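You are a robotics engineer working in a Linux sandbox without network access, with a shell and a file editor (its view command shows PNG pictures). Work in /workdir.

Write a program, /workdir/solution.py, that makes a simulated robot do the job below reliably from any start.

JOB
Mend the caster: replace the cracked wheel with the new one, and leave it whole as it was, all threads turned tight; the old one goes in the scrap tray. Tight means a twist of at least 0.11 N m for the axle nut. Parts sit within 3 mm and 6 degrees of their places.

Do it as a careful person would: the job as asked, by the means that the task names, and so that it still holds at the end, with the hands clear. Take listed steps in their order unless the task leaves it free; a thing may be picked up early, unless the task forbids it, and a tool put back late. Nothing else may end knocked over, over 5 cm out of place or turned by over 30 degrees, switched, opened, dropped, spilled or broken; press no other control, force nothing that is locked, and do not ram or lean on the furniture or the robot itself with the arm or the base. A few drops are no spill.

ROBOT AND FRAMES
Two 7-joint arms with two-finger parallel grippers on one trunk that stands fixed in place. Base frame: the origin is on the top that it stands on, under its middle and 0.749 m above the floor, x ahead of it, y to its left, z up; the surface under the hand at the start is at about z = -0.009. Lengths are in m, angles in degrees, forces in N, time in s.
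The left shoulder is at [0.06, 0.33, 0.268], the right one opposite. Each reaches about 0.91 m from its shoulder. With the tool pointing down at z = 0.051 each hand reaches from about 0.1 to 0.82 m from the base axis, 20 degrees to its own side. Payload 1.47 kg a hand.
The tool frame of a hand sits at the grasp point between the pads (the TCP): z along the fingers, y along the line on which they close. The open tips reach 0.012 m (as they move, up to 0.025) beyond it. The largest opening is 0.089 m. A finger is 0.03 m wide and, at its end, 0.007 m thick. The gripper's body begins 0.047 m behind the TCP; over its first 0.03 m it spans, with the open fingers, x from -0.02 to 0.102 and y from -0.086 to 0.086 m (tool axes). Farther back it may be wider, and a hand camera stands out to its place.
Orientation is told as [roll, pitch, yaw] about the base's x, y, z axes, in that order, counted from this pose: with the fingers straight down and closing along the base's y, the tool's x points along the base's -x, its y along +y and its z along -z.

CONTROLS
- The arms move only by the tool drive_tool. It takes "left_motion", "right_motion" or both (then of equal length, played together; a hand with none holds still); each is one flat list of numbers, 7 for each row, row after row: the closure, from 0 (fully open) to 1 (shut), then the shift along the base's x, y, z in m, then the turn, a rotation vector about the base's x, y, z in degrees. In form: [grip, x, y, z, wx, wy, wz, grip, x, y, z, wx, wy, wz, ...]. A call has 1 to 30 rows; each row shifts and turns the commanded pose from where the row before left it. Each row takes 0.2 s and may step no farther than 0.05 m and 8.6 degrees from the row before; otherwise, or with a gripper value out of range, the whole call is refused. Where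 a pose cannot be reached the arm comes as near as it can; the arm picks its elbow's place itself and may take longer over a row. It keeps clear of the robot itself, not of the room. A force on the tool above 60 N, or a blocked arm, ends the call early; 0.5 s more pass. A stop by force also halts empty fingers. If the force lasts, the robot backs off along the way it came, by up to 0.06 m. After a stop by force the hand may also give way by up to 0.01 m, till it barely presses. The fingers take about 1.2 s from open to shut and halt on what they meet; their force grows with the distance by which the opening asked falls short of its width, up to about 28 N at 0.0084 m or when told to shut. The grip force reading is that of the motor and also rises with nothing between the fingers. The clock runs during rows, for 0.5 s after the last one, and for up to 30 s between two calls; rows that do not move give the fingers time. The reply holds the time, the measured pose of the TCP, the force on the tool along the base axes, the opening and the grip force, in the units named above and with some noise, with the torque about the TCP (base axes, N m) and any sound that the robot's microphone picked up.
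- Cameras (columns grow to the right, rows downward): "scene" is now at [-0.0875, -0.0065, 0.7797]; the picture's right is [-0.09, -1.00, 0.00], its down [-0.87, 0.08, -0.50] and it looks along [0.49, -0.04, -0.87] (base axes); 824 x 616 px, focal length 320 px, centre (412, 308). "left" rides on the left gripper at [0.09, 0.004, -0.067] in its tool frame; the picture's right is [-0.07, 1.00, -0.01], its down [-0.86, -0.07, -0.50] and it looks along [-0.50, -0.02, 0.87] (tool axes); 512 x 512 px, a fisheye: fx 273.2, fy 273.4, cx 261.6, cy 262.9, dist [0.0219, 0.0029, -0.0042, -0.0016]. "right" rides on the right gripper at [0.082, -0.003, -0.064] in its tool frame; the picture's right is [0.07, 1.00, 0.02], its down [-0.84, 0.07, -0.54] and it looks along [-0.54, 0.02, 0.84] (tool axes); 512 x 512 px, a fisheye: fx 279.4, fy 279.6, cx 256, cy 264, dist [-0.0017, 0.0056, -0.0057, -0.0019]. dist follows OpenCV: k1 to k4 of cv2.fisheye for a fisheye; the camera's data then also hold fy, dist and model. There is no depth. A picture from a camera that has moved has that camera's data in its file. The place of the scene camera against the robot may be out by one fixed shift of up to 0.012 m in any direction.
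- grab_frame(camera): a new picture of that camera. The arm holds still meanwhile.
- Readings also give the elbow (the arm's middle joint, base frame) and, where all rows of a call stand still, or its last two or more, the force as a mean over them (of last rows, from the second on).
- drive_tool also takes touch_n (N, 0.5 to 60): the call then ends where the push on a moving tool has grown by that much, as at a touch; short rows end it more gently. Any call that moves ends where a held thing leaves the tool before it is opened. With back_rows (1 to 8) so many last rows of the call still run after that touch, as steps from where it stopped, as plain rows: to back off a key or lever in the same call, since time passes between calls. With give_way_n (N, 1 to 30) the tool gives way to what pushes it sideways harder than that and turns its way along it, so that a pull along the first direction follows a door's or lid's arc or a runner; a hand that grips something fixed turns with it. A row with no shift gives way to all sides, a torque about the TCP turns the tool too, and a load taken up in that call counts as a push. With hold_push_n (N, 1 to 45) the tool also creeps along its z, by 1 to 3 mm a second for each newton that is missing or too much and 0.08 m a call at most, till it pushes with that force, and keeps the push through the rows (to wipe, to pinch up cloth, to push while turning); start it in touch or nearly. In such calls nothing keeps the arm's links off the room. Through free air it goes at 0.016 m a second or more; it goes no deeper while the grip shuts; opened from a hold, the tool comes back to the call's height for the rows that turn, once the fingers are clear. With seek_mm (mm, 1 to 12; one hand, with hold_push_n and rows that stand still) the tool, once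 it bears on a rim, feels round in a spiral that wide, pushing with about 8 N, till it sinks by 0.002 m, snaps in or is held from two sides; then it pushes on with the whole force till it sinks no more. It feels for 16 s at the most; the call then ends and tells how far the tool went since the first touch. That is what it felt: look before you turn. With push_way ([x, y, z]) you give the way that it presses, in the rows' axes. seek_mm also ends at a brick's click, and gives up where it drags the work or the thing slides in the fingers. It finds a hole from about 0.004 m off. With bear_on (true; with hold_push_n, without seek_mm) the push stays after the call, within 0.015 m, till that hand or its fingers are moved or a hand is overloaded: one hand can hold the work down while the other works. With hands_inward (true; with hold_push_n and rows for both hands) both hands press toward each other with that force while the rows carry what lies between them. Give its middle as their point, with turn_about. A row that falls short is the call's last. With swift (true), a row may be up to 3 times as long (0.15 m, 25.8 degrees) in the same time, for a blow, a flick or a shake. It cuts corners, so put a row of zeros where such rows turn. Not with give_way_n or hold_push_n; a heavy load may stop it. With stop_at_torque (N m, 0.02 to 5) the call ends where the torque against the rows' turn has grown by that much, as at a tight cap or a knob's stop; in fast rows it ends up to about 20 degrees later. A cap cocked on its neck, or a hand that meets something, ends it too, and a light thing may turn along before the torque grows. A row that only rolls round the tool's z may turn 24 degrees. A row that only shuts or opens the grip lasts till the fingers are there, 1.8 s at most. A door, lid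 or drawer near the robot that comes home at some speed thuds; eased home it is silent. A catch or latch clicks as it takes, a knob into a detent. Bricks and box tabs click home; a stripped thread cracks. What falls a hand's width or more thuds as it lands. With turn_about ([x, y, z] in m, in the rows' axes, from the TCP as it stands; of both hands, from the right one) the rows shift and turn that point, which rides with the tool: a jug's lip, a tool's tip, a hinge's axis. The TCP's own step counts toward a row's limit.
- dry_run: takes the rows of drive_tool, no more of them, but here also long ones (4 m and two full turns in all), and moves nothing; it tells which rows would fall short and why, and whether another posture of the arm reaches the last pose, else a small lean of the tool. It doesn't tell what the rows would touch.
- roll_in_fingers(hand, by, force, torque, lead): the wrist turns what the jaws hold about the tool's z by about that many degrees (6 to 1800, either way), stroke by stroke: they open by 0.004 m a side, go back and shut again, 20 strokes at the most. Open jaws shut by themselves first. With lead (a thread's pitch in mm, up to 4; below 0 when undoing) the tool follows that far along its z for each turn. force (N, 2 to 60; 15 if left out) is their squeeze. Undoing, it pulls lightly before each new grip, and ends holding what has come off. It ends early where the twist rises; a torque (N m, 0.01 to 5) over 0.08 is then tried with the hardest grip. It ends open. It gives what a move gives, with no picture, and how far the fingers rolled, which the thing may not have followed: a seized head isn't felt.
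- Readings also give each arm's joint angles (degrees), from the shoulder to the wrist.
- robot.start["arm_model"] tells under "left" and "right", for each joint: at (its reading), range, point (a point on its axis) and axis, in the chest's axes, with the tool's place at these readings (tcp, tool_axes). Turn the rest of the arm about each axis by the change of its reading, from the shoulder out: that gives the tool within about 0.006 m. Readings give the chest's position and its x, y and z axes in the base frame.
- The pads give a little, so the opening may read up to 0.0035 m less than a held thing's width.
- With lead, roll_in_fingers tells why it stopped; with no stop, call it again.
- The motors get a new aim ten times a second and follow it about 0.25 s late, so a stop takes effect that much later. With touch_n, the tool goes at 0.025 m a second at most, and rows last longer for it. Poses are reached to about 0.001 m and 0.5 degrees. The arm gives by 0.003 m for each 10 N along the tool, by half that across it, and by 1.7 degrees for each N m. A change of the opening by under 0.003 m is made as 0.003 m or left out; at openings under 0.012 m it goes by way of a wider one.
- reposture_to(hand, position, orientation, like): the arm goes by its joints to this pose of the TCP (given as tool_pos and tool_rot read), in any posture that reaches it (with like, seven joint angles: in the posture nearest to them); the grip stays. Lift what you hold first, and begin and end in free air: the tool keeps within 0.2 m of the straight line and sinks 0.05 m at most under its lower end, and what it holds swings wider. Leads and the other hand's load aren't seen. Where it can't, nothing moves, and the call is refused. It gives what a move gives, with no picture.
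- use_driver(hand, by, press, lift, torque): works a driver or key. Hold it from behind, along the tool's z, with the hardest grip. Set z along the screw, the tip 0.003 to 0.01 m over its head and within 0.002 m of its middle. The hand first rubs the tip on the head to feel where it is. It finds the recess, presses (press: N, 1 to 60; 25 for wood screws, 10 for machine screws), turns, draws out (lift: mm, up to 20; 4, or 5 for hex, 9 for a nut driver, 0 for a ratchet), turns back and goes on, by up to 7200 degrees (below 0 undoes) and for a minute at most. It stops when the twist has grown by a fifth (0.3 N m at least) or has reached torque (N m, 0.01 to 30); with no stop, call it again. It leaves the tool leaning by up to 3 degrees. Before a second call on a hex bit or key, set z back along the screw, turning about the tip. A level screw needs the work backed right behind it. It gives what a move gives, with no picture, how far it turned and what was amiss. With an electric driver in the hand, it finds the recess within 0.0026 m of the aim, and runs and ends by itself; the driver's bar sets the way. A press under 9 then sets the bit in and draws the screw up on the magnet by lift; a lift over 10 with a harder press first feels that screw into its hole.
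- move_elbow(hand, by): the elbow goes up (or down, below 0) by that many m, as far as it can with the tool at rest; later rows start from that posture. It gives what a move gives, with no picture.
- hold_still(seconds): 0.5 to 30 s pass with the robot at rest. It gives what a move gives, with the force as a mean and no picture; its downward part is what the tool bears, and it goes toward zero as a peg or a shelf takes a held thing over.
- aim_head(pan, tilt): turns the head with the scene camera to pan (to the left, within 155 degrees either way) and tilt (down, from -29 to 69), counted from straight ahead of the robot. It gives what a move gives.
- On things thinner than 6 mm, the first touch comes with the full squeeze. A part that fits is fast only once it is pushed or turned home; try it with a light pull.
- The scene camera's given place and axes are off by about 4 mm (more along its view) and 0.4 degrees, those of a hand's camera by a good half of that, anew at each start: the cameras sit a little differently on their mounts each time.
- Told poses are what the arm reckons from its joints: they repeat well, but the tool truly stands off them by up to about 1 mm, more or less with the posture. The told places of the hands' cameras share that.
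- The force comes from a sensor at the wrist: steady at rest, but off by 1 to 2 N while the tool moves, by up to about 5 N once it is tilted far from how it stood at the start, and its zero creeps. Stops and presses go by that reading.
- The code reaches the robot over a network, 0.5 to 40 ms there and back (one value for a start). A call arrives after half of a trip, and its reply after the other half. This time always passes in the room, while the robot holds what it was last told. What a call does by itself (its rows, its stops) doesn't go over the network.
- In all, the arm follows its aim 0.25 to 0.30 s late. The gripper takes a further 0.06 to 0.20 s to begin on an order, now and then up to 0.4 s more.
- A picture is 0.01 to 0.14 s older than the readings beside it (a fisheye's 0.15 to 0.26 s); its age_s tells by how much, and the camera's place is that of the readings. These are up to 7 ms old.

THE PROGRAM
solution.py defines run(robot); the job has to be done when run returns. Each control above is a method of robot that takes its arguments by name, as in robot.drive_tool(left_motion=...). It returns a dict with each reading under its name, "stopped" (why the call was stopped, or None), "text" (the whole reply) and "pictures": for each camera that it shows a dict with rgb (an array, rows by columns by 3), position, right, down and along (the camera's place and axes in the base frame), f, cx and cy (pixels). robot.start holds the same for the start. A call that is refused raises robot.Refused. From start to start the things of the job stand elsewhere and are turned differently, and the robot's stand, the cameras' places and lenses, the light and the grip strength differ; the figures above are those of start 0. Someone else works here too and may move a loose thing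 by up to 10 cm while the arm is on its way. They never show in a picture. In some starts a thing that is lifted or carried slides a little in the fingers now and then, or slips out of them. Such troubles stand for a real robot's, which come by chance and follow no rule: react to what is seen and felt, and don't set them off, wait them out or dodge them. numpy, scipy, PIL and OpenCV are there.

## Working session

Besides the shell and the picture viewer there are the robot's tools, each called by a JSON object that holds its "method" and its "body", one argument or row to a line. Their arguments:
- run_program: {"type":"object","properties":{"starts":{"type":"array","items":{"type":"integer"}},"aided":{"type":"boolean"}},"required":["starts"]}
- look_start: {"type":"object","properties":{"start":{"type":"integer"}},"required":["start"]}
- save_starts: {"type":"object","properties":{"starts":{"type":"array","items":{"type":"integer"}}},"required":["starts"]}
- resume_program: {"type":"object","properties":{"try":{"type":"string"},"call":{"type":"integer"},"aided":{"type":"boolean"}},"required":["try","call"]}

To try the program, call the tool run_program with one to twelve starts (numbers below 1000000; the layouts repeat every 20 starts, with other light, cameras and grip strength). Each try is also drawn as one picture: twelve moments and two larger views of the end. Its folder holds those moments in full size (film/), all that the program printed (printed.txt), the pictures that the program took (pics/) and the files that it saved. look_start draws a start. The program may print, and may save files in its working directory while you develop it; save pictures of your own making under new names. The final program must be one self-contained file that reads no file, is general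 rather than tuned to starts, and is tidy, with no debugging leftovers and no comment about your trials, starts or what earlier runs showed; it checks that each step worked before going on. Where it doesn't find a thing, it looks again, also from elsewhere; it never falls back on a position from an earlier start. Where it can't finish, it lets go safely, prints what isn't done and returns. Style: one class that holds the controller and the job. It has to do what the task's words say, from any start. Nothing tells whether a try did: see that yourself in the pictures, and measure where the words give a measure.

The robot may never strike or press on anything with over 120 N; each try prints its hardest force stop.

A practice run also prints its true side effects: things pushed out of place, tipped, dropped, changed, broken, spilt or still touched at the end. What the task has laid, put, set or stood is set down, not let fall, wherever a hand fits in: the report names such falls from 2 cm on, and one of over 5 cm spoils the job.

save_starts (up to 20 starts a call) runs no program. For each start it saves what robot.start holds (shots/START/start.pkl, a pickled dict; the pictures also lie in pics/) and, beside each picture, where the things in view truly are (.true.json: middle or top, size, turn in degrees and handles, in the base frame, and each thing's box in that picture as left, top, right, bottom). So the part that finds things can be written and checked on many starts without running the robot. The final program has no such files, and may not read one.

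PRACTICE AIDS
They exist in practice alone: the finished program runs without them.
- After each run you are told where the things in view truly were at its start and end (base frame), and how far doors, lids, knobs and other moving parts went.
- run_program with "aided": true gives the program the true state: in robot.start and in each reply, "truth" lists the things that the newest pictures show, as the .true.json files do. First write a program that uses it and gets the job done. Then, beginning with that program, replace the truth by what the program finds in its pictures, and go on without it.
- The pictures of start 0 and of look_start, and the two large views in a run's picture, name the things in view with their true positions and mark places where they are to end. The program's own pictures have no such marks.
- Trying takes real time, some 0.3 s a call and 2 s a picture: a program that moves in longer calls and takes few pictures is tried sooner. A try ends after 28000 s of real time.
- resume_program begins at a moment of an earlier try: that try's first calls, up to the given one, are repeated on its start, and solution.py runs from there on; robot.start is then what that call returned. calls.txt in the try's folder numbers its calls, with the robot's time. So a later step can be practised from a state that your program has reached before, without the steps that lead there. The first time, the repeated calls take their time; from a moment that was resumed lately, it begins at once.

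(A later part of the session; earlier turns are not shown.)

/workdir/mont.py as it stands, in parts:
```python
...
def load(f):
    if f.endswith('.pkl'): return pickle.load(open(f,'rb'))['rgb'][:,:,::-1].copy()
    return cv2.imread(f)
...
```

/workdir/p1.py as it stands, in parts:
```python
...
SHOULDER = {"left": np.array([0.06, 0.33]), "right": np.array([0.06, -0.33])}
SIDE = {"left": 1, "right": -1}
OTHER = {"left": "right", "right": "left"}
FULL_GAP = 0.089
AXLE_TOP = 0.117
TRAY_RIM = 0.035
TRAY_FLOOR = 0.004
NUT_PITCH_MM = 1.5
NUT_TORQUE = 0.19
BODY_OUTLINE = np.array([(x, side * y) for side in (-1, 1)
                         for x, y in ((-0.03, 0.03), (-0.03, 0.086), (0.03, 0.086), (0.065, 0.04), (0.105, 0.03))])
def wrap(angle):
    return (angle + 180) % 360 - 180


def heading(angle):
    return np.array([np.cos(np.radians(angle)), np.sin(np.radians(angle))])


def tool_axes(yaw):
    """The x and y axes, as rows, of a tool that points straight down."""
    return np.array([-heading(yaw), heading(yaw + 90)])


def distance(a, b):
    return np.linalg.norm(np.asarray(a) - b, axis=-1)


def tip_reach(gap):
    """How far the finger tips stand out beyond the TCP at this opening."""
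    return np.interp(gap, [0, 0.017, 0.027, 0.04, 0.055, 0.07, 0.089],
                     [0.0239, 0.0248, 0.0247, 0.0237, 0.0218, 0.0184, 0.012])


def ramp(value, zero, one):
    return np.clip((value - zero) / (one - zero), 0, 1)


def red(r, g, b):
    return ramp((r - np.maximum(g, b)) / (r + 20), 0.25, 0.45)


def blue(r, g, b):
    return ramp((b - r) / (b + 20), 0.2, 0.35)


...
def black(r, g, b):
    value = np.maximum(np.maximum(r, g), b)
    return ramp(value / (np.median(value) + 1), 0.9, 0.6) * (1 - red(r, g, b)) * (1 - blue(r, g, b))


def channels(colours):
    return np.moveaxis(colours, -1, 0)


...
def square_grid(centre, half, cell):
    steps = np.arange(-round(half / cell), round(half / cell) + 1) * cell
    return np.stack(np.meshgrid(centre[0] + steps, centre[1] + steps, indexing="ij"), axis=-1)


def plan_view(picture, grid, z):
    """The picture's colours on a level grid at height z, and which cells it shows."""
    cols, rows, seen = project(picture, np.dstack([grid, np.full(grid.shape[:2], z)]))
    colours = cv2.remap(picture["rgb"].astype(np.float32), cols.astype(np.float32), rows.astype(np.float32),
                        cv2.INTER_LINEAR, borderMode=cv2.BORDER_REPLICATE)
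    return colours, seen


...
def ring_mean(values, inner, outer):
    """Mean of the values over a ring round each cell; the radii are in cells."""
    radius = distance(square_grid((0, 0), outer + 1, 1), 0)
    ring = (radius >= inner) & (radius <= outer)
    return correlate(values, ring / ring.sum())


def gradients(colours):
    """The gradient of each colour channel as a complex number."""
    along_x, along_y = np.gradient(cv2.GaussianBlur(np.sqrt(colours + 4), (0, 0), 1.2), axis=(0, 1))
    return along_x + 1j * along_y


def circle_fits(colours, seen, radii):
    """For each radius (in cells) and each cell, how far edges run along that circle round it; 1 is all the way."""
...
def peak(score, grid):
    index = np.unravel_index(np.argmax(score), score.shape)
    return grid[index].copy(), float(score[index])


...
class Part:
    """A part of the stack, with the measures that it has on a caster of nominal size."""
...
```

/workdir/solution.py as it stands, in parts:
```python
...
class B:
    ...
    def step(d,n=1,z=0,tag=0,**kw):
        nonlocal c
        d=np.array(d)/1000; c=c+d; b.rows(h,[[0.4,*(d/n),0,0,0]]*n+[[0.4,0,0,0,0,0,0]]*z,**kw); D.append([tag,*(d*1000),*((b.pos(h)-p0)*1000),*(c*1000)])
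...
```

```bash
cd /workdir && python3 - <<'E'
s=open('p1.py').read()
s=s.replace("AXLE_TOP = 0.117\n","AXLE_TOP = 0.117\nCAP_TOP = 0.124\nMAP_CELL = 0.004\nATTEMPTS = 6\n")
s+='''

def make_parts():
    """The parts of the stack from the top down, and then the new wheel."""
    wheel_circles = {0.031: (0.0139, 0.019, 0.045, 0.049), 0.016: (0.06,)}
    return [Part("cap", 0.0192, 0.0096, 0.0156, 0.1084, 0.002, black, {0.0156: (0.0096,), 0: (0.0096,)}),
            Part("nut", 0.0174, 0.009, 0.0105, 0.096, 0.001, steel, {0.0105: (0.0048, 0.0088)}),
            Part("washer", 0.0265, 0.0133, 0.004, 0.0912, 0.0004, brass, {0.004: (0.0053, 0.0134)}),
            Part("spacer", 0.018, 0.009, 0.0087, 0.0825, 0.001, steel, {0.0087: (0.0051, 0.0092)}),
            Part("guard", 0.054, 0.027, 0.0115, 0.071, 0.0015, red, {0.0115: (0.005, 0.027)}),
            Part("bearing", 0.0265, 0.0133, 0.0155, 0.0635, 0.0082, steel, {0.0155: (0.0053, 0.0081, 0.0113, 0.0136)}),
            Part("cracked wheel", 0.038, 0.06, 0.031, 0.039, 0.022, black, wheel_circles),
            Part("new wheel", 0.038, 0.06, 0.031, 0.039, 0.022, blue, wheel_circles)]


def map_grid(cell):
    return square_grid((0.25, 0), 0.72, cell)


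def find_caster(picture, table):
    """The axle in a scene picture: a red guard on a dark wheel."""
    cell = 0.002
    grid = map_grid(cell)
    colours, seen = plan_view(picture, grid, table + 0.078)
    guard = ring_mean(red(*channels(colours)) * seen, 0.012 / cell, 0.027 / cell)
    wheel = ring_mean(black(*channels(colours)) * seen, 0.029 / cell, 0.055 / cell)
    place, score = peak(guard * wheel, grid)
    return place if score > 0.25 else None


def find_new_wheel(picture, table):
    """The new wheel in a scene picture: a blue disc on the table."""
    cell = 0.002
    grid = map_grid(cell)
    colours, seen = plan_view(picture, grid, table + 0.028)
    disc = blue(*channels(colours)) * seen
    place, score = peak(ring_mean(disc, 0, 0.046 / cell) - ring_mean(disc, 0.05 / cell, 0.07 / cell), grid)
    return place if score > 0.45 else None


def find_tray(picture, table):
    """The middle of the scrap tray in a scene picture: a yellow square."""
    cell = 0.002
    grid = map_grid(cell)
    colours, seen = plan_view(picture, grid, table + 0.8 * TRAY_RIM)
    colours = cv2.GaussianBlur(colours, (0, 0), 1)
    r, g, b = channels(colours)
    yellow = (np.minimum(r, g) - b) * seen
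    rough, strength = peak(ring_mean(yellow, 0, 0.07 / cell), grid)
    away = distance(grid, rough)
    tints = np.dstack([colours / (colours.sum(-1, keepdims=True) + 30), 0.15 * yellow / max(strength, 1)])
    inside, outside = np.median(tints[away < 0.07], 0), np.median(tints[(away > 0.14) & (away < 0.2)], 0)
    mask = distance(tints, inside) < np.minimum(distance(tints, outside), distance(inside, outside))
    mask = ndimage.binary_fill_holes(ndimage.binary_closing(mask & (away < 0.17), iterations=2))
    labels, count = ndimage.label(ndimage.binary_opening(mask, iterations=4))
    if count == 0:
        return None
    largest = labels == 1 + np.argmax(np.bincount(labels.ravel())[1:])
    middle, sides, _ = cv2.minAreaRect((grid[largest] * 1000).astype(np.float32))
    return np.array(middle) / 1000 if 145 < min(sides) and max(sides) < 235 else None


def find_clutter(picture, table):
    """The map cells in which a scene picture shows anything but the bare table."""
    grid = map_grid(MAP_CELL)
    colours, seen = plan_view(picture, grid, table)
    r, g, b = channels(np.log(cv2.GaussianBlur(colours, (0, 0), 0.8) + 12))
    tints = np.dstack([r - g, g - b, (r + g + b) / 3])
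    ahead = seen & (abs(grid[..., 0] - 0.225) < 0.275) & (abs(grid[..., 1]) < 0.6)
    mean, spread = np.median(tints[ahead], 0), np.diag([0.03, 0.05, 0.15]) ** 2
    for _ in range(4):
        unlike = np.sqrt(np.einsum("...i,ij,...j", tints - mean, np.linalg.inv(spread), tints - mean))
        wood = tints[ahead & (unlike <= max(3, np.percentile(unlike[ahead], 10)))]
        mean, spread = wood.mean(0), np.cov(wood.T) + np.diag([0.01, 0.015, 0.03]) ** 2
    return ndimage.binary_opening((unlike > 4.5) | ~seen, np.ones((2, 2)))


def room_map(obstacles):
    """For each map cell, the distance to the nearest obstacle."""
    return ndimage.distance_transform_edt(~obstacles) * MAP_CELL


def read_map(values, points):
    cells = (np.atleast_2d(points) - map_grid(0.72)[0, 0]) / MAP_CELL
    return ndimage.map_coordinates(values, cells.T, order=1, mode="nearest")


def upright_joints(hand, azimuth, radius, z):
    """Joint angles of an arm that lies in one upright plane, elbow up and tool down."""
    out, up = radius - 0.076, z - 0.021
    upper, upper_bend = np.hypot(0.0525, 0.293), np.arctan2(0.0525, 0.293)
    fore, fore_bend = np.hypot(0.0775, 0.3425), np.arctan2(0.0775, 0.3425)
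    bend = np.arccos((out ** 2 + up ** 2 - upper ** 2 - fore ** 2) / (2 * upper * fore))
    lean = np.arctan2(out, up) - np.arctan2(fore * np.sin(bend), upper + fore * np.cos(bend))
    shoulder, elbow = np.degrees([lean - upper_bend, bend + upper_bend + fore_bend])
    return [-SIDE[hand] * azimuth, shoulder, 0, elbow, 0, 180 - shoulder - elbow, 0]


def floats(values):
    return [float(value) for value in np.ravel(values)]


class Trouble(Exception):
    """A step did not work."""


class Dropped(Trouble):
    """The part left the fingers."""


class OutOfReach(Trouble):
    """The working arm cannot get there."""


class CasterRepair:
    def __init__(self, robot):
        self.robot = robot
        self.reply = robot.start
        self.hand = "left"
        self.aim = self.tcp  # the commanded place of the TCP
        self.opening = FULL_GAP  # the commanded opening
        self.held = None
        self.hang = 0.0  # from the TCP down to the foot of the held part
        self.offset = 0.0  # from the TCP to the middle of the held part, along the tool's x
        self.table = -0.005
        self.size = 1.0  # of this caster against the nominal one
        self.axis = None
        self.work_yaw = 0.0
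        self.tray = None
        self.head_room = None  # map of the distances to tall things
        self.scene_error = np.zeros(2)
        self.camera_errors = {"left": [], "right": []}  # in the tool's axes
        self.parts = make_parts()
        *self.small_parts, self.old_wheel, self.new_wheel = self.parts
        self.cap, self.nut, _, _, self.guard, _ = self.small_parts

    # ------------------------------------------------------------------ the job

    def run(self):
        steps = [("find the caster, the new wheel and the tray", self.survey, None),
                 ("measure the caster", self.measure_caster, None)]
        steps += [(f"take off the {part.name}", self.take_off, part) for part in self.small_parts]
        steps += [("lay the cracked wheel in the scrap tray", self.scrap, self.old_wheel)]
        steps += [(f"fit the {part.name}", self.fit, part) for part in [self.new_wheel, *self.small_parts[::-1]]]
        try:
            while steps:
                self.insist(*steps[0])
                steps.pop(0)
            print("The caster is mended and the cracked wheel lies in the scrap tray.")
        except (Trouble, self.robot.Refused) as trouble:
            print(f"Stopped, because {trouble}. Not done: {'; '.join(step[0] for step in steps)}.")
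        self.withdraw()

    def insist(self, title, step, part):
        """Does a step; after a mishap, sorts that out and does the step again."""
        for attempt in range(ATTEMPTS):
            try:
                if attempt and part:
                    self.recover(part)
                return step(part) if part else step()
            except Trouble as trouble:
                if attempt == ATTEMPTS - 1:
                    raise
                print(f"Trying again to {title}: {trouble}.")

    def recover(self, part):
        """Leaves the hand empty, and feels whether a part that fell over the axle is on it."""
        if self.held:
            self.park(part)
        elif part.place is not None and distance(part.place, self.axis) < 0.012:
            if self.grip_on_axle(part):
                self.release(on_axle=True)

    def survey(self):
        self.take_up_station(self.hand)
        found = {}
        for pan, tilt in ((0, 64), (30, 60), (-30, 60), (0, 45)):
            self.reply = self.robot.aim_head(pan=pan, tilt=tilt)
            picture = self.scene()
            for finder in (find_caster, find_new_wheel, find_tray):
                if found.get(finder) is None:
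                    found[finder] = finder(picture, self.table)
            if all(place is not None for place in found.values()):
                break
            self.fold(self.hand, 80, 0.36)
        else:
            raise Trouble("the caster, the new wheel or the tray is not to be seen")
        self.axis, self.new_wheel.place, self.tray = found.values()
        self.map_tall_things(picture)
        if distance(self.axis, SHOULDER[self.hand]) < 0.3:
            self.take_up_station(OTHER[self.hand])
        self.fold(self.hand, -20, 0.36)
        self.work_yaw = self.azimuth(self.axis) + 180

    def measure_caster(self):
        """Feels the height of the table and of the cap, and finds the line of the axle by sight and by grip."""
        self.set_opening(0)
        self.travel(self.free_spot(self.cap), self.table + 0.02)
        self.table = self.feel_height(self.table, 0.02)
        seen_from_afar = self.axis.copy()
        self.sight_axis()
        self.set_opening(0)
        self.move(xy=self.axis)
        size = (self.feel_height(self.table + CAP_TOP, 0.012) - self.table) / CAP_TOP
        if abs(size - 1) > 0.09:
            raise Trouble("the top of the cap was not felt")
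        self.size = size
        if not self.grip_on_axle(self.cap, self.yaw, trust=1):
            raise Trouble("the cap is not where it was seen")
        self.release(on_axle=True)
        self.scene_error += seen_from_afar - self.axis

    def take_off(self, part):
        self.fetch(part)
        self.park(part)

    def scrap(self, wheel):
        self.fetch(wheel)
        self.tray = self.look_for_tray()
        self.set_down(self.tray, self.table + TRAY_FLOOR)

    def fit(self, part):
        if part.place is not None:
            self.pick_up(part)
            self.slip_on(part)
        if part is self.nut:
            self.tighten()
        elif self.held:
            self.release(on_axle=True)
        if not self.is_home(part):
            self.pull_off(part)
            raise Trouble(f"the {part.name} did not go home")

    def withdraw(self):
        """Sets down whatever is still held and takes the hand well clear of the work."""
        try:
            if self.held:
                self.move(z=self.table + self.hang, step=0.002, touch=4)
                self.release()
            self.move(z=max(self.aim[2], 0.3))
            self.fold(self.hand, -20, 0.36)
        except (Trouble, self.robot.Refused) as trouble:
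            print(f"The hand was not taken all the way back: {trouble}.")

    # ------------------------------------------------------------------ work on the axle

    def level(self, height):
        """The z of a nominal height on the caster."""
        return self.table + height * self.size

    def fetch(self, part):
        if part.place is None:
            self.pull_off(part)
        else:
            self.pick_up(part)

    def grip_on_axle(self, part, yaw=None, trust=0.5):
        """Takes hold of the part at its seat; the axle draws the hand to its middle, which refines its line."""
        self.travel(self.axis, self.level(part.seat), self.work_yaw if yaw is None else yaw, self.gap_for(part))
        if not self.grip(part, self.axis, self.level(part.seat)):
            return False
        across = tool_axes(self.yaw)[1]
        if part in (self.cap, self.nut):
            self.axis = self.axis + (1 if part is self.cap else 0.5) * across * (across @ (self.tcp[:2] - self.axis))
        return True

    def pull_off(self, part):
        if not self.grip_on_axle(part):
            raise Trouble(f"the {part.name} was not felt on the axle")
        if part is self.nut:
            self.unscrew()
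        self.move(z=self.aim[2] + 0.016, step=0.003)
        self.move(z=self.travel_height, step=0.008)

    def unscrew(self):
        self.held = None
        for _ in range(6):
            self.reply = self.robot.roll_in_fingers(hand=self.hand, by=-1800, lead=-NUT_PITCH_MM, force=28, torque=0.6)
            self.aim = self.tcp
            if "come off" in self.stop:
                self.held, self.opening = self.nut, 0
                return
            self.opening = self.gap
            if self.aim[2] - self.hang > self.level(AXLE_TOP) - 0.004:
                break
        raise Trouble("the nut did not come off")

    def tighten(self):
        if not self.held and not self.grip_on_axle(self.nut):
            raise Trouble("the nut was not felt on the axle")
        self.held = self.nut.place = None
        for _ in range(5):
            self.reply = self.robot.roll_in_fingers(hand=self.hand, by=1800, lead=NUT_PITCH_MM, force=25,
                                                    torque=NUT_TORQUE)
            self.aim, self.opening = self.tcp, self.gap
            if "torque asked for" in self.stop:
                return
        raise Trouble("the nut did not get tight")

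    def slip_on(self, part):
        """Lowers the held part over the axle to its seat, feeling for the way wherever it catches."""
        self.travel(self.axis - self.offset * tool_axes(self.work_yaw)[0], self.level(part.seat), self.work_yaw)
        seated = self.level(part.seat) + self.hang
        slack = {self.nut: 0.009, self.cap: 0.0035}.get(part, 0.002)
        self.move(z=self.level(AXLE_TOP) + self.hang + 0.008, step=0.005, touch=4)
        for _ in range(4):
            self.move(z=seated - 0.003, step=0.0015, touch=4)
            if self.tcp[2] < seated + slack:
                return
            self.press(8, seek_mm=4)
        raise Trouble(f"the {part.name} would not go onto the axle")

    def is_home(self, part):
        """Feels with the finger tips whether the top of the part is where it belongs, and presses it there."""
        top = self.level(part.seat + part.height)
        opening = 0 if part is self.cap else max(0.0132, part.width - 0.01) * self.size
        self.move(z=max(self.aim[2] + part.height, top + 0.004 + tip_reach(opening)), step=0.01)
        self.move(xy=self.axis, opening=opening)
        self.set_opening(opening)
        if part is self.cap:
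            return self.snap_cap(top)
        for force in (15, 30, 45, None):
            if self.feel_height(top, 0.004) < top + 0.0015:
                return True
            if part is self.nut or force is None:
                return False
            self.press(force)

    def snap_cap(self, top):
        self.feel_height(top, 0.005)
        for force in (15, 25, 35, 46):
            self.press(force)
            if "snap" in self.reply["text"]:
                break
        return self.feel_height(top, 0.004) < top + 0.0012

    # ------------------------------------------------------------------ work on the table

    def park(self, part):
        self.rise()
        self.set_down(self.free_spot(part), self.table)
        seen, _ = self.close_look(part)
        if seen is None:
            raise Trouble(f"the {part.name} does not stand where it was set down")
        if part is not self.cap:
            self.camera_errors[self.hand].append(self.camera_error + tool_axes(self.yaw) @ (seen - part.place))

    def set_down(self, place, floor):
        self.travel(place, floor + self.hang)
        self.move(z=floor + self.hang + 0.05)
        touched = (self.move(z=floor + self.hang + 0.008, step=0.005, touch=3)
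                   or self.move(z=floor + self.hang - 0.008, step=0.001, touch=2.5))
        if not touched or self.tcp[2] - self.hang > floor + 0.015:
            raise Trouble(f"the place for the {self.held.name} is not free")
        self.held.floor = floor
        self.release()

    def pick_up(self, part):
        try:
            yaw = self.go_over(part)
        except OutOfReach:
            self.hand_over(part)
            yaw = self.go_over(part)
        self.move(xy=part.place, turn=wrap(yaw - self.yaw))
        if not self.grip(part, part.place, part.floor):
            raise Trouble(f"the fingers missed the {part.name}")
        self.rise()

    def go_over(self, part):
        """Brings the open hand close over a loose part, wherever that is by now; gives the yaw to take it with."""
        for _ in range(4):
            self.travel(part.place, part.floor + part.grip + 0.024, opening=self.gap_for(part))
            seen, yaw = self.close_look(part)
            if seen is None:
                self.search(part)
                continue
            moved = distance(seen, part.place)
            if moved > (0.002 if part is self.cap else 0.001):
                part.place = seen
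            if moved < 0.005:
                return yaw
        raise Trouble(f"the {part.name} was not found")

    def hand_over(self, part):
        """Has the other arm bring a part within reach."""
        worker = self.hand
        self.take_up_station(OTHER[worker])
        try:
            self.go_over(part)
            self.move(xy=part.place)
            if not self.grip(part, part.place, part.floor):
                raise Trouble(f"the fingers missed the {part.name}")
            self.rise()
            self.set_down(self.free_spot(part, SHOULDER), self.table)
        finally:
            self.withdraw()
            self.take_up_station(worker)

    def free_spot(self, part, hands=()):
        """The spot nearest to the axle with room for the part and for the hand."""
        grid = map_grid(MAP_CELL)
        margins = [room_map(find_clutter(self.scene(), self.table)) - max(part.radius + 0.02, part.width / 2 + 0.045),
                   self.head_room - 0.125, distance(grid, self.axis) - 0.17, distance(grid, 0) - 0.18]
        margins += [0.17 - abs(distance(grid, SHOULDER[hand]) - 0.45) for hand in (self.hand, *hands)]
        margins += [distance(grid, other.place) - part.radius - other.radius - 0.04
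                    for other in self.parts if other is not part and other.place is not None]
        return peak(20 * np.minimum(margins, 0).sum(0) - distance(grid, self.axis), grid)[0]

    # ------------------------------------------------------------------ looking

    def scene(self):
        picture = self.robot.grab_frame(camera="scene")["pictures"]["scene"]
        return dict(picture, position=np.array(picture["position"]) - [*self.scene_error, 0])

    @property
    def camera_error(self):
        errors = self.camera_errors[self.hand]
        return np.median(errors, axis=0) if errors else np.zeros(2)

    def hand_picture(self):
        self.reply = self.robot.hold_still(seconds=0.5)
        picture = self.robot.grab_frame(camera=self.hand)["pictures"][self.hand]
        return dict(picture, position=np.array(picture["position"]) - [*self.camera_error @ tool_axes(self.yaw), 0])

    def map_tall_things(self, picture):
        """Takes every large patch that is neither table nor a thing of the job for something tall."""
        grid = map_grid(MAP_CELL)
        patches = ndimage.binary_closing(np.pad(find_clutter(picture, self.table), 3, "edge"), iterations=3)[3:-3, 3:-3]
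        for place, radius in ((self.tray, 0.11), (self.axis, 0.075), (self.new_wheel.place, 0.07)):
            patches &= distance(grid, place) > radius
        self.head_room = np.maximum(room_map(room_map(~patches) > 0.065) - 0.075, 0)

    def sight_axis(self):
        """Looks at the guard with the hand at two yaws, which tells the axle from the camera's own error."""
        equations, sightings = [], []
        for yaw in (self.work_yaw, self.work_yaw + 90 * SIDE[self.hand]):
            self.travel(self.axis, self.level(CAP_TOP), yaw, 0.05)
            cell = 0.0004
            grid = square_grid(self.axis, 0.07, cell)
            colours, seen = plan_view(self.hand_picture(), grid, self.level(self.guard.seat + self.guard.height))
            radii = self.guard.radius / cell * np.arange(0.9, 1.11, 0.02)
            redness = ring_mean(red(*channels(colours)), 0.016 / cell, 0.025 / cell)
            place, score = peak(np.max(list(circle_fits(colours, seen, radii)), 0) * ramp(redness, 0.2, 0.5), grid)
            if score < 0.35:
                self.survey()
                raise Trouble("the guard was not seen from above")
            equations.append(np.hstack([np.eye(2), tool_axes(self.yaw).T]))
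            sightings.append(place)
        solution = np.linalg.solve(np.vstack(equations), np.hstack(sightings))
        self.axis = solution[:2]
        self.camera_errors[self.hand] = [self.camera_error + solution[2:]]

    def match(self, picture, part, centre, reach, cell):
        """The best place for the part within reach of the centre, and how well it fits there, from 0 to 1."""
        grid = square_grid(centre, reach + 1.1 * part.radius, cell)
        fits = []
        for height, radii in sorted(part.circles.items()):
            colours, seen = plan_view(picture, grid, part.floor + height * self.size)
            fits += circle_fits(colours, seen, np.array(radii) * self.size / cell)
        score = np.exp(np.log(np.maximum(fits, 0.05)).mean(0)) * (distance(grid, centre) < reach)
        score *= part.colour(*channels(ring_mean(colours, 0.0055 / cell, 0.8 * part.radius / cell)))
        for other in self.parts:
            if other is not part and other.place is not None:
                score *= distance(grid, other.place) > 0.015
        return peak(score, grid)

    def close_look(self, part):
        """The place of the part under the hand, or None, and the nearest yaw that lays the pads on a nut's flats."""
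        self.move(z=part.floor + part.height + part.radius + 0.055)
        picture = self.hand_picture()
        place, score = self.match(picture, part, self.aim[:2], 0.03, 0.0004)
        if score < (0.4 if part.colour in (black, blue) else 0.6):
            return None, self.yaw
        if part is not self.nut:
            return place, self.yaw
        grid = square_grid(place, 0.012, 0.0004)
        slopes = gradients(plan_view(picture, grid, part.floor + part.height * self.size)[0])
        slopes = slopes[abs(distance(grid, place) - 0.0087) < 0.0015]
        flat = np.angle((abs(slopes) ** 2 * np.exp(6j * np.angle(slopes))).sum(), deg=True) / 6
        return place, self.yaw + wrap(6 * (flat - 90 - self.yaw)) / 6

    def search(self, part):
        """Looks from higher up, and then from all round, for a part that is not where it was."""
        centre = part.place
        for shift in [np.zeros(2)] + [0.18 * heading(angle) for angle in range(0, 360, 60)]:
            try:
                self.travel(centre + shift, self.travel_height, opening=FULL_GAP)
            except OutOfReach:
                continue
            under_camera = self.aim[:2] + 0.03 * tool_axes(self.yaw)[0]
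            place, score = self.match(self.hand_picture(), part, under_camera, 0.15, 0.0008)
            if score > (0.45 if part.colour is black else 0.7):
                part.place = place
                return
        raise Trouble(f"the {part.name} was not found")

    def look_for_tray(self):
        tray = find_tray(self.scene(), self.table)
        if tray is None:
            self.travel(SHOULDER[self.hand] + [0.36, 0], self.travel_height)
            tray = find_tray(self.scene(), self.table)
        if tray is None:
            raise Trouble("the scrap tray is not to be seen")
        return tray

    # ------------------------------------------------------------------ the hand

    def gap_for(self, part):
        return part.width * self.size + 0.016

    def set_opening(self, opening):
        self.opening = opening
        self.drive([self.row()])

    def grip(self, part, middle, foot):
        """Lowers the open fingers round a part and shuts them; tells whether they hold something of its width."""
        width = part.width * self.size
        z = foot + part.grip * self.size + tip_reach(width)
        self.move(z=min(self.aim[2], foot + part.height * self.size + tip_reach(self.opening) + 0.012))
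        self.move(z=z, step=0.003, touch=3)
        if self.tcp[2] > z + 0.003:
            return False
        self.set_opening(0)
        if abs(self.gap - width) > 0.003:
            self.set_opening(self.gap_for(part))
            return False
        self.held, self.hang = part, self.tcp[2] - foot
        self.offset = tool_axes(self.yaw)[0] @ (middle - self.tcp[:2])
        return True

    def release(self, on_axle=False):
        part, self.held = self.held, None
        part.place = None if on_axle else self.tcp[:2] + self.offset * tool_axes(self.yaw)[0]
        self.set_opening(self.gap_for(part))

    def feel_height(self, expected, doubt):
        """The z at which the finger tips touch, within the doubt of where that is expected."""
        reach = tip_reach(self.opening)
        self.move(z=expected + reach + doubt, step=0.02)
        if not self.move(z=expected + reach - doubt, step=0.001, touch=2.5):
            raise Trouble("the finger tips met nothing where they should")
        return self.tcp[2] - reach

    def press(self, force, **options):
        self.drive([self.row()] * 6, hold_push_n=force, **options)
        self.aim = self.tcp

    # ------------------------------------------------------------------ the arm

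    @property
    def tcp(self):
        return np.array(self.reply[f"{self.hand}_tool_pos"])

    @property
    def yaw(self):
        return self.reply[f"{self.hand}_tool_rot"][2]

    @property
    def gap(self):
        return self.reply[f"{self.hand}_finger_gap"]

    @property
    def stop(self):
        return self.reply.get("stopped") or ""

    @property
    def travel_height(self):
        return max(self.table + 0.172, self.level(AXLE_TOP) + 0.015 + (self.hang if self.held else 0))

    def azimuth(self, place):
        x, y = place[:2] - SHOULDER[self.hand]
        return np.degrees(np.arctan2(y, x))

    def row(self, shift=(0, 0, 0), turn=(0, 0, 0)):
        return [np.clip(1 - self.opening / FULL_GAP, 0, 1), *shift, *turn]

    def drive(self, rows, **options):
        """Plays rows with the working hand; tells whether a touch ended them."""
        self.reply = self.robot.drive_tool(**{f"{self.hand}_motion": floats(rows)}, **options)
        touched = "as much as was asked" in self.stop
        fault = "hand out of reach" if "out of reach" in self.reply["text"] else self.stop
        if fault and not touched and "seek_mm" not in options:
            self.reply = self.robot.hold_still(seconds=1)
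            self.aim = self.tcp
            self.check_hold()
            raise Trouble(f"a move was cut short ({fault})")
        self.check_hold()
        return touched

    def check_hold(self):
        part = self.held
        if part and self.gap < part.width * self.size - 0.005:
            self.aim = self.tcp
            self.held, part.place, part.floor = None, self.tcp[:2], self.table
            self.set_opening(self.gap_for(part))
            raise Dropped(f"the {part.name} slipped out of the fingers")

    def move(self, xy=None, z=None, turn=0, opening=None, step=0.035, touch=None):
        """Moves the TCP in a straight line; with touch, stops at that force and tells whether it did."""
        target = np.array([*(self.aim[:2] if xy is None else xy), self.aim[2] if z is None else z])
        shift = target - self.aim
        roll, pitch, yaw = self.reply[f"{self.hand}_tool_rot"]
        lean = roll * heading(yaw) + pitch * heading(yaw + 90)
        turns = np.array([*-lean * (xy is not None and np.linalg.norm(lean) > 0.45), turn])
        if opening is not None:
            self.opening = opening
        count = int(np.ceil(max(np.linalg.norm(shift) / step, np.linalg.norm(turns) / 8, 1)))
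        for done in range(0, count, 30):
            rows = [self.row(shift / count, turns / count)] * min(30, count - done)
            if self.drive(rows, **({"touch_n": touch} if touch else {})):
                self.aim = np.array([*target[:2], self.tcp[2]])
                return True
        self.aim = target + np.clip(0.25 * (self.tcp - target), -0.0003, 0.0003)
        return False

    def rise(self):
        if self.aim[2] < self.travel_height - 0.002:
            on_axle = self.held and distance(self.aim[:2], self.axis) < 0.01
            self.move(z=self.travel_height, step=0.008 if on_axle else 0.025)

    def travel(self, place, lowest, yaw=None, opening=None):
        """Goes over a place at a safe height, with a yaw at which the hand can then go down to the lowest z."""
        self.rise()
        shift = place - self.aim[:2]
        swing = wrap(self.azimuth(place) - self.azimuth(self.aim))
        wrist = self.reply[f"{self.hand}_joint angles"][6] * SIDE[self.hand]
        for choice in self.roomy_yaws(place) if yaw is None else [yaw]:
            turn = wrap(wrist + choice - self.yaw - swing) - wrist + swing
            for legs in ([(shift, turn)], [(0 * shift, turn), (shift, 0)], [(shift, 0), (0 * shift, turn)]):
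                rows = [self.row((*leg, 0), (0, 0, angle)) for leg, angle in legs]
                rows.append(self.row((0, 0, lowest - self.aim[2])))
                if "every row is in reach" in self.robot.dry_run(**{f"{self.hand}_motion": floats(rows)})["text"]:
                    for end, (_, angle) in zip(self.aim[:2] + np.cumsum([leg for leg, _ in legs], 0), legs):
                        self.move(end, self.travel_height, angle, opening, step=0.025 if self.held else 0.035)
                    return
        raise OutOfReach(f"the {self.hand} arm does not reach {np.round(place, 2)}")

    def roomy_yaws(self, place):
        """Yaws for working low over a place: first those that keep the gripper's body clear and need little turning."""
        def cost(turn):
            outline = place + BODY_OUTLINE @ tool_axes(self.yaw + turn)
            near_tall = np.maximum(0.03 - read_map(self.head_room, outline), 0)
            near_axle = np.maximum(0.075 - distance(outline, self.axis), 0)
            return near_tall.sum() + 3 * near_axle.sum() + abs(turn) * 1e-5
        return [self.yaw + turn for turn in sorted(range(-180, 180, 15), key=cost)]

    def fold(self, hand, outward, radius):
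        """Holds an arm up, elbow high, turned by so many degrees to its own side."""
        azimuth, z = SIDE[hand] * outward, 0.45
        self.reply = self.robot.reposture_to(
            hand=hand, position=floats([*SHOULDER[hand] + radius * heading(azimuth), z]),
            orientation=floats([0, 0, wrap(azimuth + 180)]), like=floats(upright_joints(hand, azimuth, radius, z)))
        self.aim = self.tcp

    def take_up_station(self, worker):
        """Turns the other arm to the back and makes this one the working arm."""
        for self.hand in (OTHER[worker], worker):
            self.aim, self.opening = self.tcp, self.gap
            if self.aim[2] < 0.25:
                self.move(z=0.25)
            self.move(SHOULDER[self.hand] + 0.34 * heading(self.azimuth(self.aim)), 0.43)
        for hand, stops, radius in ((OTHER[worker], (120, 172), 0.48), (worker, (-20,), 0.36)):
            for outward in stops:
                self.fold(hand, outward, radius)


def run(robot):
    CasterRepair(robot).run()
'''
open('sol.py','w').write(s)
E
cat > dev.py <<'E'


# ---- development wrapper
import sys, time, traceback, builtins
_LOG = open('log.txt', 'w', buffering=1)
def log(*a): builtins.print(*a, file=_LOG)
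def print(*a): log('PRINT', *a); builtins.print(*[str(x)[:200] for x in a])
def _f(v):
    if isinstance(v, Part): return v.name
    if isinstance(v, dict): return 'pic'
    if isinstance(v, (tuple, list)): return '(' + ','.join(_f(x) for x in v) + ')'
    if isinstance(v, np.ndarray): return str(np.round(v, 4).tolist()) if v.size < 9 else 'arr'
    if isinstance(v, (float, np.floating)): return '%.4f' % v
    return str(v)
class Proxy:
    def __init__(s, r): s.r = r; s.start = r.start; s.Refused = r.Refused; s.n = 0; s.job = None; s.T = {}; s.np = 0
    def __getattr__(s, name):
        def call(**kw):
            s.n += 1; L = getattr(s.r, name)(**kw); h = s.job.hand
            if name == 'dry_run':
                if 'every' not in L['text']: log('    #%d dry' % s.n, np.round(list(kw.values())[0], 3).tolist(), L['text'][:160].replace('\n', ' '))
            elif name == 'grab_frame':
                s.np += 1; log('    #%d pic %d' % (s.n, s.np), kw['camera'])
                for t in L.get('truth') or []:
                    c = t.get('centre', t.get('top')); key = t['name']
                    if key == 'wheel bearing' and .03 < c[2] < .05 and s.job.axis is not None and distance(c[:2], s.job.axis) < .02: continue
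                    v = (np.array(c), t.get('tilt', 0))
                    if key not in s.T or distance(s.T[key][0], v[0]) > .0015 or abs(v[1] - s.T[key][1]) > 2: log('      T', key, c, 'yaw', t.get('yaw'), 'tilt', t.get('tilt'), t.get('foot_top_z'))
                    s.T[key] = v
            else:
                extra = [l for l in L['text'].split('\n') if l and not l.startswith(('left_', 'right_', 'clock', 'chest', 'head', 'stopped', 'right joints', 'left joints', 'left\'s', 'right\'s'))]
                opt = {k: v for k, v in kw.items() if k in ('touch_n', 'hold_push_n', 'seek_mm', 'by', 'give_way_n')}
                log('    #%d' % s.n, name[:5], opt or '', 't', L['clock'], L[h + '_tool_pos'], L[h + '_tool_rot'], 'F', L[h + '_wrist_force'], 'M', L[h + '_moment'], 'g', L[h + '_finger_gap'], (L['stopped'] or '').replace('the force on the tool changed by as much as was asked', 'TOUCH').split('; the commanded')[0], extra or '')
            return L
        return call
def _trace(name):
    f = getattr(CasterRepair, name)
    def g(self, *a, **k):
        log('>', name, _f(a))
        r = f(self, *a, **k)
        if r is not None: log('<', name, _f(r))
        return r
    setattr(CasterRepair, name, g)
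for _n in 'survey measure_caster take_off scrap fit recover grip slip_on is_home park set_down pick_up hand_over free_spot match close_look search look_for_tray feel_height tighten unscrew'.split():
    if hasattr(CasterRepair, _n): _trace(_n)
def make(robot):
    p = Proxy(robot); job = p.job = CasterRepair(p); return job
def state(job): log('STATE', 'table', _f(job.table), 'size', _f(job.size), 'axis', _f(job.axis), 'scene', _f(job.scene_error), 'cam', _f(job.camera_errors[job.hand]))
def run(robot):
    job = make(robot)
    try: job.run()
    except Exception: print(traceback.format_exc()[-200:]); log(traceback.format_exc())
    state(job); builtins.print('t', job.reply['clock'])
E
python3 -c "
from sol import *; import glob,pickle
np.set_printoptions(precision=0,suppress=True)
for f in sorted(glob.glob('runs/008*/s0.pkl')+glob.glob('runs/009*/s0.pkl')+glob.glob('runs/010*/*tray.pkl')):
    p=pickle.load(open(f,'rb')); T={t['name']:t for t in p['truth']}
    o=[]
    for fn,n,k in ((find_caster,'cracked wheel','centre'),(find_new_wheel,'new wheel','centre'),(find_tray,'scrap','top')):
        q=fn(p,-.005); o.append(None if q is None or n not in T else (q-T[n][k][:2])*1000)
    print(f[5:],*o)
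"; cat sol.py dev.py > solution.py
```

```text
008_start0/s0.pkl [0. 9.] [1. 7.] [ 1. 12.]
008_start1/s0.pkl [11. -5.] [ 10. -10.] [15.  2.]
008_start2/s0.pkl [10.  4.] [7. 3.] [10.  9.]
008_start3/s0.pkl [-4.  2.] [-3.  2.] [-5.  2.]
008_start4/s0.pkl [10.  3.] [8. 2.] [9. 9.]
008_start5/s0.pkl [ 6. -2.] [ 7. -3.] [7. 0.]
008_start6/s0.pkl [-4.  1.] [-1. -0.] [-6.  2.]
008_start7/s0.pkl [-1.  0.] [ 1. -2.] [0. 0.]
008_start8/s0.pkl [-1.  8.] [3. 7.] [ 0. 10.]
008_start9/s0.pkl [-2.  6.] [-2.  4.] [-2.  9.]
009_start0/s0.pkl [0. 9.] [1. 7.] [ 0. 12.]
009_start1/s0.pkl [13. -7.] [ 10. -10.] [15.  2.]
009_start10/s0.pkl [12. -0.] [15. -1.] [14.  1.]
009_start11/s0.pkl [1. 7.] [3. 6.] [ 3. 10.]
009_start12/s0.pkl [10.  8.] [11.  5.] [ 8. 13.]
009_start13/s0.pkl [ 2. -4.] [ 4. -6.] [ 2. -2.]
009_start14/s0.pkl [14. -2.] [16. -5.] [13.  2.]
009_start15/s0.pkl [12.  5.] [16. -0.] [13.  7.]
009_start17/s0.pkl [ 0. -1.] [ 2. -3.] [ 0. -1.]
009_start18/s0.pkl [8. 5.] [12.  4.] [8. 8.]
009_start19/s0.pkl [10. -3.] [12.  4.] [11. -8.]
009_start3/s0.pkl [-4.  2.] [-3.  2.] [-5.  2.]
010_start0/32_tray.pkl [ -34. -109.] [1. 7.] [ 0. 12.]
010_start15/32_tray.pkl [-137.   40.] [16. -0.] [12.  7.]
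010_start3/32_tray.pkl [97. 93.] [-3.  2.] [-5.  2.]
```

{"method": "run_program", "body": {
  "starts": [1,4],
  "aided": true
}}

```text
start 1: the program ran to its end; ended at 689 s after 343 calls; force stops 0; side effects: none; picture: runs/012_start1/film.png
truly, at the start (base frame, m): new wheel middle [0.224, -0.172, 0.015], turned 164.0 degrees; thread guard middle [0.307, -0.015, 0.077], turned -94.0 degrees; thick washer middle [0.307, -0.015, 0.094], turned -94.0 degrees; axle nut middle [0.307, -0.015, 0.102], turned -94.0 degrees; axle cap middle [0.307, -0.015, 0.117], turned -94.0 degrees; cracked wheel middle [0.307, -0.015, 0.055], turned -94.0 degrees; scrap top [0.339, 0.185, 0.004], turned -94.0 degrees; scrap tray middle [0.339, 0.185, 0.018], turned -94.0 degrees; duct tape middle [0.631, 0.178, 0.023], turned -81.0 degrees; rubber mallet middle [0.616, 0.437, 0.027], turned -63.0 degrees; caster leaflet middle [0.522, -0.348, 0.129], turned -107.0 degrees
truly, at the end (base frame, m): new wheel middle [0.306, -0.016, 0.055], turned 158.0 degrees; wheel bearing middle [0.307, -0.015, 0.077], turned -93.0 degrees; thread guard middle [0.43, 0.375, 0.005], turned -95.0 degrees; axle spacer middle [0.106, -0.136, 0.004], turned -94.0 degrees; thick washer middle [0.342, 0.369, 0.001], turned -89.0 degrees; axle nut middle [0.166, 0.073, 0.005], turned -114.0 degrees; axle cap middle [0.35, -0.179, 0.007], turned -109.0 degrees; cracked wheel middle [0.338, 0.192, 0.019], turned -94.0 degrees; scrap top [0.339, 0.185, 0.004], turned -94.0 degrees; scrap tray middle [0.339, 0.185, 0.018], turned -94.0 degrees
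Trying again to fit the bearing: the bearing would not go onto the axle.
Trying again to fit the bearing: a move was cut short (stopped in row 2 (left hand): the held thing left the tool; the commanded pose is now the measured one).
Trying again to fit the bearing: a move was cut short (stopped in row 1 (left hand): the held thing left the tool; the commanded pose is now the measured one).
Trying again to fit the bearing: a move was cut short (stopped in row 1 (left hand): the held thing left the tool; the commanded pose is now the measured one).
Trying again to fit the bearing: the bearing did not go home.
Stopped, because a move was cut short (stopped in row 1 (left hand): the held thing left the tool; the commanded pose is now the measured one). Not done: fit the bearing; fit the guard; fit the spacer
t 689.1

start 4: the program ran to its end; ended at 943 s after 354 calls; force stops 0; side effects: none; picture: runs/012_start4/film.png
truly, at the start (base frame, m): new wheel middle [0.18, -0.182, 0.014], turned -93.0 degrees; thread guard middle [0.286, -0.129, 0.073], turned -95.0 degrees; thick washer middle [0.286, -0.129, 0.089], turned -95.0 degrees; axle nut middle [0.286, -0.129, 0.097], turned -95.0 degrees; axle cap middle [0.286, -0.129, 0.111], turned -95.0 degrees; cracked wheel middle [0.286, -0.129, 0.052], turned -95.0 degrees; scrap top [0.332, 0.077, 0.003], turned -87.0 degrees; caster leaflet middle [0.469, -0.465, 0.133], turned -93.0 degrees; duct tape middle [0.596, 0.052, 0.025], turned -145.0 degrees; scrap tray middle [0.332, 0.077, 0.015], turned -87.0 degrees; washer rest middle [0.218, -0.467, 0.007], turned -45.0 degrees; rubber mallet middle [0.6, 0.345, 0.028], turned -106.0 degrees
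truly, at the end (base frame, m): new wheel middle [0.287, -0.129, 0.052], turned 27.0 degrees; thread guard middle [0.286, -0.129, 0.073], turned -156.0 degrees; axle spacer middle [0.287, -0.128, 0.083], turned -157.0 degrees; thick washer middle [0.287, -0.129, 0.089], turned -164.0 degrees; axle cap middle [0.286, -0.129, 0.111], turned -90.0 degrees; cracked wheel middle [0.329, 0.083, 0.018], turned -96.0 degrees; scrap top [0.332, 0.077, 0.003], turned -87.0 degrees
Trying again to lay the cracked wheel in the scrap tray: the cracked wheel slipped out of the fingers.
The caster is mended and the cracked wheel lies in the scrap tray.
t 942.8
```

```bash
cd /workdir; L=runs/012_start1/log.txt; awk '/> fit \(bearing/{c++} c>=1' $L | head -75 | cut -c1-260; tail -1 $L
```

```text
> fit (bearing)
> pick_up (bearing)
    #190 drive  t 423.0 [0.306, -0.0135, 0.1718] [0.1, 0.3, 127.7] F [0.3, -0.3, 0.0] M [0.03, 0.05, 0.0] g 0.0287  
    #192 drive  t 426.0 [0.5258, 0.3229, 0.1715] [0.4, 0.2, 97.8] F [0.4, -0.4, -0.1] M [0.05, 0.05, 0.01] g 0.0427  
> close_look (bearing)
    #193 drive  t 427.1 [0.5253, 0.3219, 0.0832] [0.4, 0.1, 97.8] F [0.1, -0.1, -0.4] M [0.02, 0.03, 0.01] g 0.0427  
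    #194 hold_  t 428.1 [0.5254, 0.3219, 0.0837] [0.3, 0.1, 97.8] F [0.3, -0.3, -0.2] M [0.05, 0.04, 0.02] g 0.0427  
    #195 pic 20 left
      T new wheel [0.305, -0.015, 0.055] yaw 164.0 tilt 0 [0.039, 0.07]
> match (pic,bearing,[0.5258, 0.3214],0.0300,0.0004)
< match ([0.5258, 0.321],0.9416)
< close_look ([0.5258, 0.321],97.8000)
    #196 drive  t 428.9 [0.5254, 0.3219, 0.0837] [0.3, 0.1, 97.8] F [0.4, -0.4, -0.1] M [0.06, 0.06, 0.01] g 0.0427  
> grip (bearing,[0.526, 0.3209],-0.0001)
    #197 drive  t 429.7 [0.525, 0.3223, 0.0505] [0.4, 0.1, 97.9] F [-0.1, -0.1, -0.2] M [-0.01, -0.02, 0.0] g 0.0427  
    #198 drive {'touch_n': 3} t 431.5 [0.5256, 0.322, 0.0331] [0.3, 0.1, 97.9] F [0.0, -0.1, 0.2] M [0.0, 0.01, 0.01] g 0.0427  
    #199 drive  t 432.8 [0.5256, 0.322, 0.0332] [0.3, 0.1, 97.9] F [0.3, 0.0, 0.1] M [-0.01, 0.02, 0.0] g 0.0259  
< grip True
    #200 drive  t 434.6 [0.5251, 0.3215, 0.1726] [0.4, 0.1, 97.8] F [0.6, 0.1, -1.2] M [-0.03, 0.08, 0.0] g 0.0259  
> slip_on (bearing)
    #202 drive  t 438.5 [0.3058, -0.0157, 0.1722] [0.2, 0.2, 126.5] F [0.2, 0.0, -0.9] M [-0.03, 0.04, 0.01] g 0.0259  
    #203 drive {'touch_n': 4} t 439.7 [0.3064, -0.0151, 0.1596] [0.3, 0.3, 126.4] F [0.2, 0.0, -0.5] M [-0.01, 0.03, 0.0] g 0.0259  
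    #204 drive {'touch_n': 4} t 445.1 [0.3066, -0.0151, 0.1267] [0.3, 0.3, 126.5] F [0.0, -0.1, 0.2] M [0.01, 0.04, 0.01] g 0.0259 stopped in row 25 (left hand): TOUCH 
    #205 drive {'hold_push_n': 8, 'seek_mm': 4} t 449.1 [0.3062, -0.0145, 0.1033] [-0.3, 1.1, 126.5] F [0.3, -0.4, 0.4] M [0.02, 0.04, 0.01] g 0.0259 stopped in row 6 (left hand): it sank and bears again, or is held from two sides ['the left tool went since th
    #206 drive {'touch_n': 4} t 450.2 [0.3062, -0.0144, 0.1033] [-0.2, 1.1, 126.5] F [-0.1, 0.0, 0.1] M [0.03, 0.06, 0.01] g 0.0259 stopped in row 3 (left hand): TOUCH 
    #207 drive {'hold_push_n': 8, 'seek_mm': 4} t 466.2 [0.3044, -0.0131, 0.1009] [-1.5, 2.6, 125.2] F [0.7, -0.5, -0.6] M [-0.05, 0.1, 0.01] g 0.0259 stopped in row 6 (left hand): it sank and bears again, or is held from two sides ['the left tool went since t
    #208 drive {'touch_n': 4} t 467.3 [0.3045, -0.0132, 0.1009] [-1.5, 2.6, 125.2] F [0.5, -0.1, -0.1] M [-0.01, 0.1, 0.0] g 0.0259 stopped in row 3 (left hand): TOUCH 
    #209 drive {'hold_push_n': 8, 'seek_mm': 4} t 475.0 [0.3043, -0.0134, 0.1006] [-1.9, 3.2, 125.0] F [0.3, 0.3, 0.0] M [-0.01, 0.03, 0.02] g 0.0259 stopped in row 6 (left hand): it sank and bears again, or is held from two sides ['the left tool went since th
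    #210 drive {'touch_n': 4} t 476.2 [0.3043, -0.0134, 0.1006] [-1.9, 3.2, 125.0] F [0.3, 0.4, 0.0] M [0.01, 0.05, 0.02] g 0.0259 stopped in row 3 (left hand): TOUCH 
    #211 drive {'hold_push_n': 8, 'seek_mm': 4} t 484.4 [0.3042, -0.0135, 0.1003] [-2.2, 3.6, 124.8] F [0.6, 0.0, 0.1] M [0.03, 0.01, 0.03] g 0.0259 stopped in row 6 (left hand): it sank and bears again, or is held from two sides ['the left tool went since the
PRINT Trying again to fit the bearing: the bearing would not go onto the axle.
> recover (bearing)
> park (bearing)
    #212 drive  t 486.9 [0.3041, -0.0136, 0.1723] [-2.1, 3.6, 124.8] F [0.4, -0.3, -0.8] M [0.01, 0.07, 0.02] g 0.0259  
> free_spot (bearing)
    #213 pic 21 scene
      T wheel bearing [0.307, -0.015, 0.149] yaw -91.0 tilt 3 [0.141, 0.158]
< free_spot [0.25, -0.176]
> set_down ([0.25, -0.176],-0.0001)
    #215 drive  t 489.0 [0.2499, -0.1757, 0.1716] [-0.1, 0.2, 124.8] F [0.6, 0.0, -0.9] M [-0.02, 0.09, 0.02] g 0.0259  
    #216 drive  t 490.1 [0.25, -0.1763, 0.0836] [-0.1, 0.1, 124.8] F [0.5, 0.0, -0.8] M [-0.02, 0.07, 0.02] g 0.0259  
    #217 drive {'touch_n': 3} t 492.5 [0.2509, -0.1758, 0.0411] [-0.1, 0.0, 124.8] F [0.8, -0.1, -0.5] M [-0.01, 0.11, 0.01] g 0.0259  
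    #218 drive {'touch_n': 2.5} t 495.8 [0.2501, -0.1763, 0.0303] [-0.1, 0.0, 124.8] F [0.5, -0.1, 0.0] M [0.01, 0.09, 0.01] g 0.0259 stopped in row 14 (left hand): TOUCH 
    #219 drive  t 496.9 [0.2501, -0.1763, 0.0302] [-0.1, 0.0, 124.8] F [0.6, -0.2, -0.3] M [0.02, 0.1, 0.01] g 0.043  
> close_look (bearing)
    #220 drive  t 497.9 [0.2504, -0.1759, 0.0837] [-0.1, 0.0, 124.8] F [0.3, 0.1, -0.4] M [-0.03, 0.05, 0.0] g 0.043  
    #221 hold_  t 498.9 [0.2505, -0.1762, 0.0839] [-0.1, 0.0, 124.8] F [0.5, -0.2, -0.3] M [0.01, 0.08, 0.01] g 0.043  
    #222 pic 22 left
      T wheel bearing [0.252, -0.177, 0.007] yaw -91.0 tilt 0 [-0.001, 0.015]
> match (pic,bearing,[0.2503, -0.1759],0.0300,0.0004)
< match ([0.2511, -0.1771],0.8723)
< close_look ([0.2511, -0.1771],124.8000)
> fit (bearing)
> pick_up (bearing)
    #223 drive  t 500.3 [0.2502, -0.1759, 0.1725] [-0.1, 0.0, 124.8] F [0.4, -0.3, -0.2] M [0.03, 0.06, 0.01] g 0.043  
    #225 drive  t 501.1 [0.2506, -0.1772, 0.1725] [-0.1, 0.0, 124.8] F [0.1, -0.3, -0.3] M [0.03, 0.02, 0.01] g 0.043  
> close_look (bearing)
    #226 drive  t 502.2 [0.2508, -0.1777, 0.0841] [-0.1, 0.0, 124.8] F [0.8, -0.1, -0.5] M [0.0, 0.13, 0.01] g 0.043  
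    #227 hold_  t 503.2 [0.2507, -0.1774, 0.0843] [-0.1, 0.0, 124.8] F [0.5, -0.1, -0.5] M [0.0, 0.09, 0.02] g 0.043  
    #228 pic 23 left
> match (pic,bearing,[0.2507, -0.1773],0.0300,0.0004)
< match ([0.2511, -0.1773],0.8499)
< close_look ([0.2511, -0.1773],124.8000)
    #229 drive  t 504.0 [0.2507, -0.1775, 0.0843] [-0.1, 0.0, 124.8] F [0.6, -0.1, -0.5] M [-0.01, 0.1, 0.01] g 0.043  
> grip (bearing,[0.2507, -0.1772],-0.0001)
    #230 drive  t 504.8 [0.2503, -0.1774, 0.0511] [-0.1, 0.0, 124.8] F [0.6, -0.2, -0.4] M [0.02, 0.1, 0.02] g 0.043  
    #231 drive {'touch_n': 3} t 506.7 [0.2508, -0.1773, 0.0329] [-0.1, 0.0, 124.8] F [0.3, -0.2, 0.0] M [0.01, 0.06, 0.02] g 0.043  
    #232 drive  t 508.1 [0.2508, -0.1773, 0.033] [-0.1, 0.0, 124.8] F [0.4, -0.2, 0.0] M [0.0, 0.05, 0.01] g 0.0259  
< grip True
    #233 drive  t 509.9 [0.2501, -0.1772, 0.1725] [-0.1, 0.0, 124.7] F [0.6, -0.2, -0.5] M [0.03, 0.09, 0.01] g 0.0259  
> slip_on (bearing)
    #235 drive  t 511.8 [0.3069, -0.0148, 0.172] [0.0, 0.0, 126.6] F [0.2, -0.1, -0.8] M [0.0, 0.03, 0.02] g 0.0259  
    #236 drive {'touch_n': 4} t 513.0 [0.3071, -0.0156, 0.1595] [0.0, 0.0, 126.6] F [0.4, -0.1, -0.6] M [0.0, 0.07, 0.01] g 0.0259  
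    #237 drive {'touch_n': 4} t 519.5 [0.3069, -0.0155, 0.1148] [0.0, 0.0, 126.6] F [0.5, -0.2, -0.7] M [0.01, 0.06, 0.02] g 0.0259  
    #238 drive {'touch_n': 4} t 521.9 [0.3068, -0.0156, 0.1035] [-0.1, 0.0, 126.6] F [0.5, -0.2, 0.1] M [0.01, 0.09, 0.01] g 0.0259 stopped in row 9 (left hand): TOUCH 
STATE table -0.0001 size 1.0129 axis [0.3068, -0.0157] scene [0.0132, -0.0064] cam ([-0.0008, 0.0007],[0.0018, 0.0006],[0.0007, 0.0004],[0.0005, 0.0013],[0.0011, 0.0014],[0.0008, 0.0005],[0.0008, 0.0003],[0.0007, 0.0009])
```

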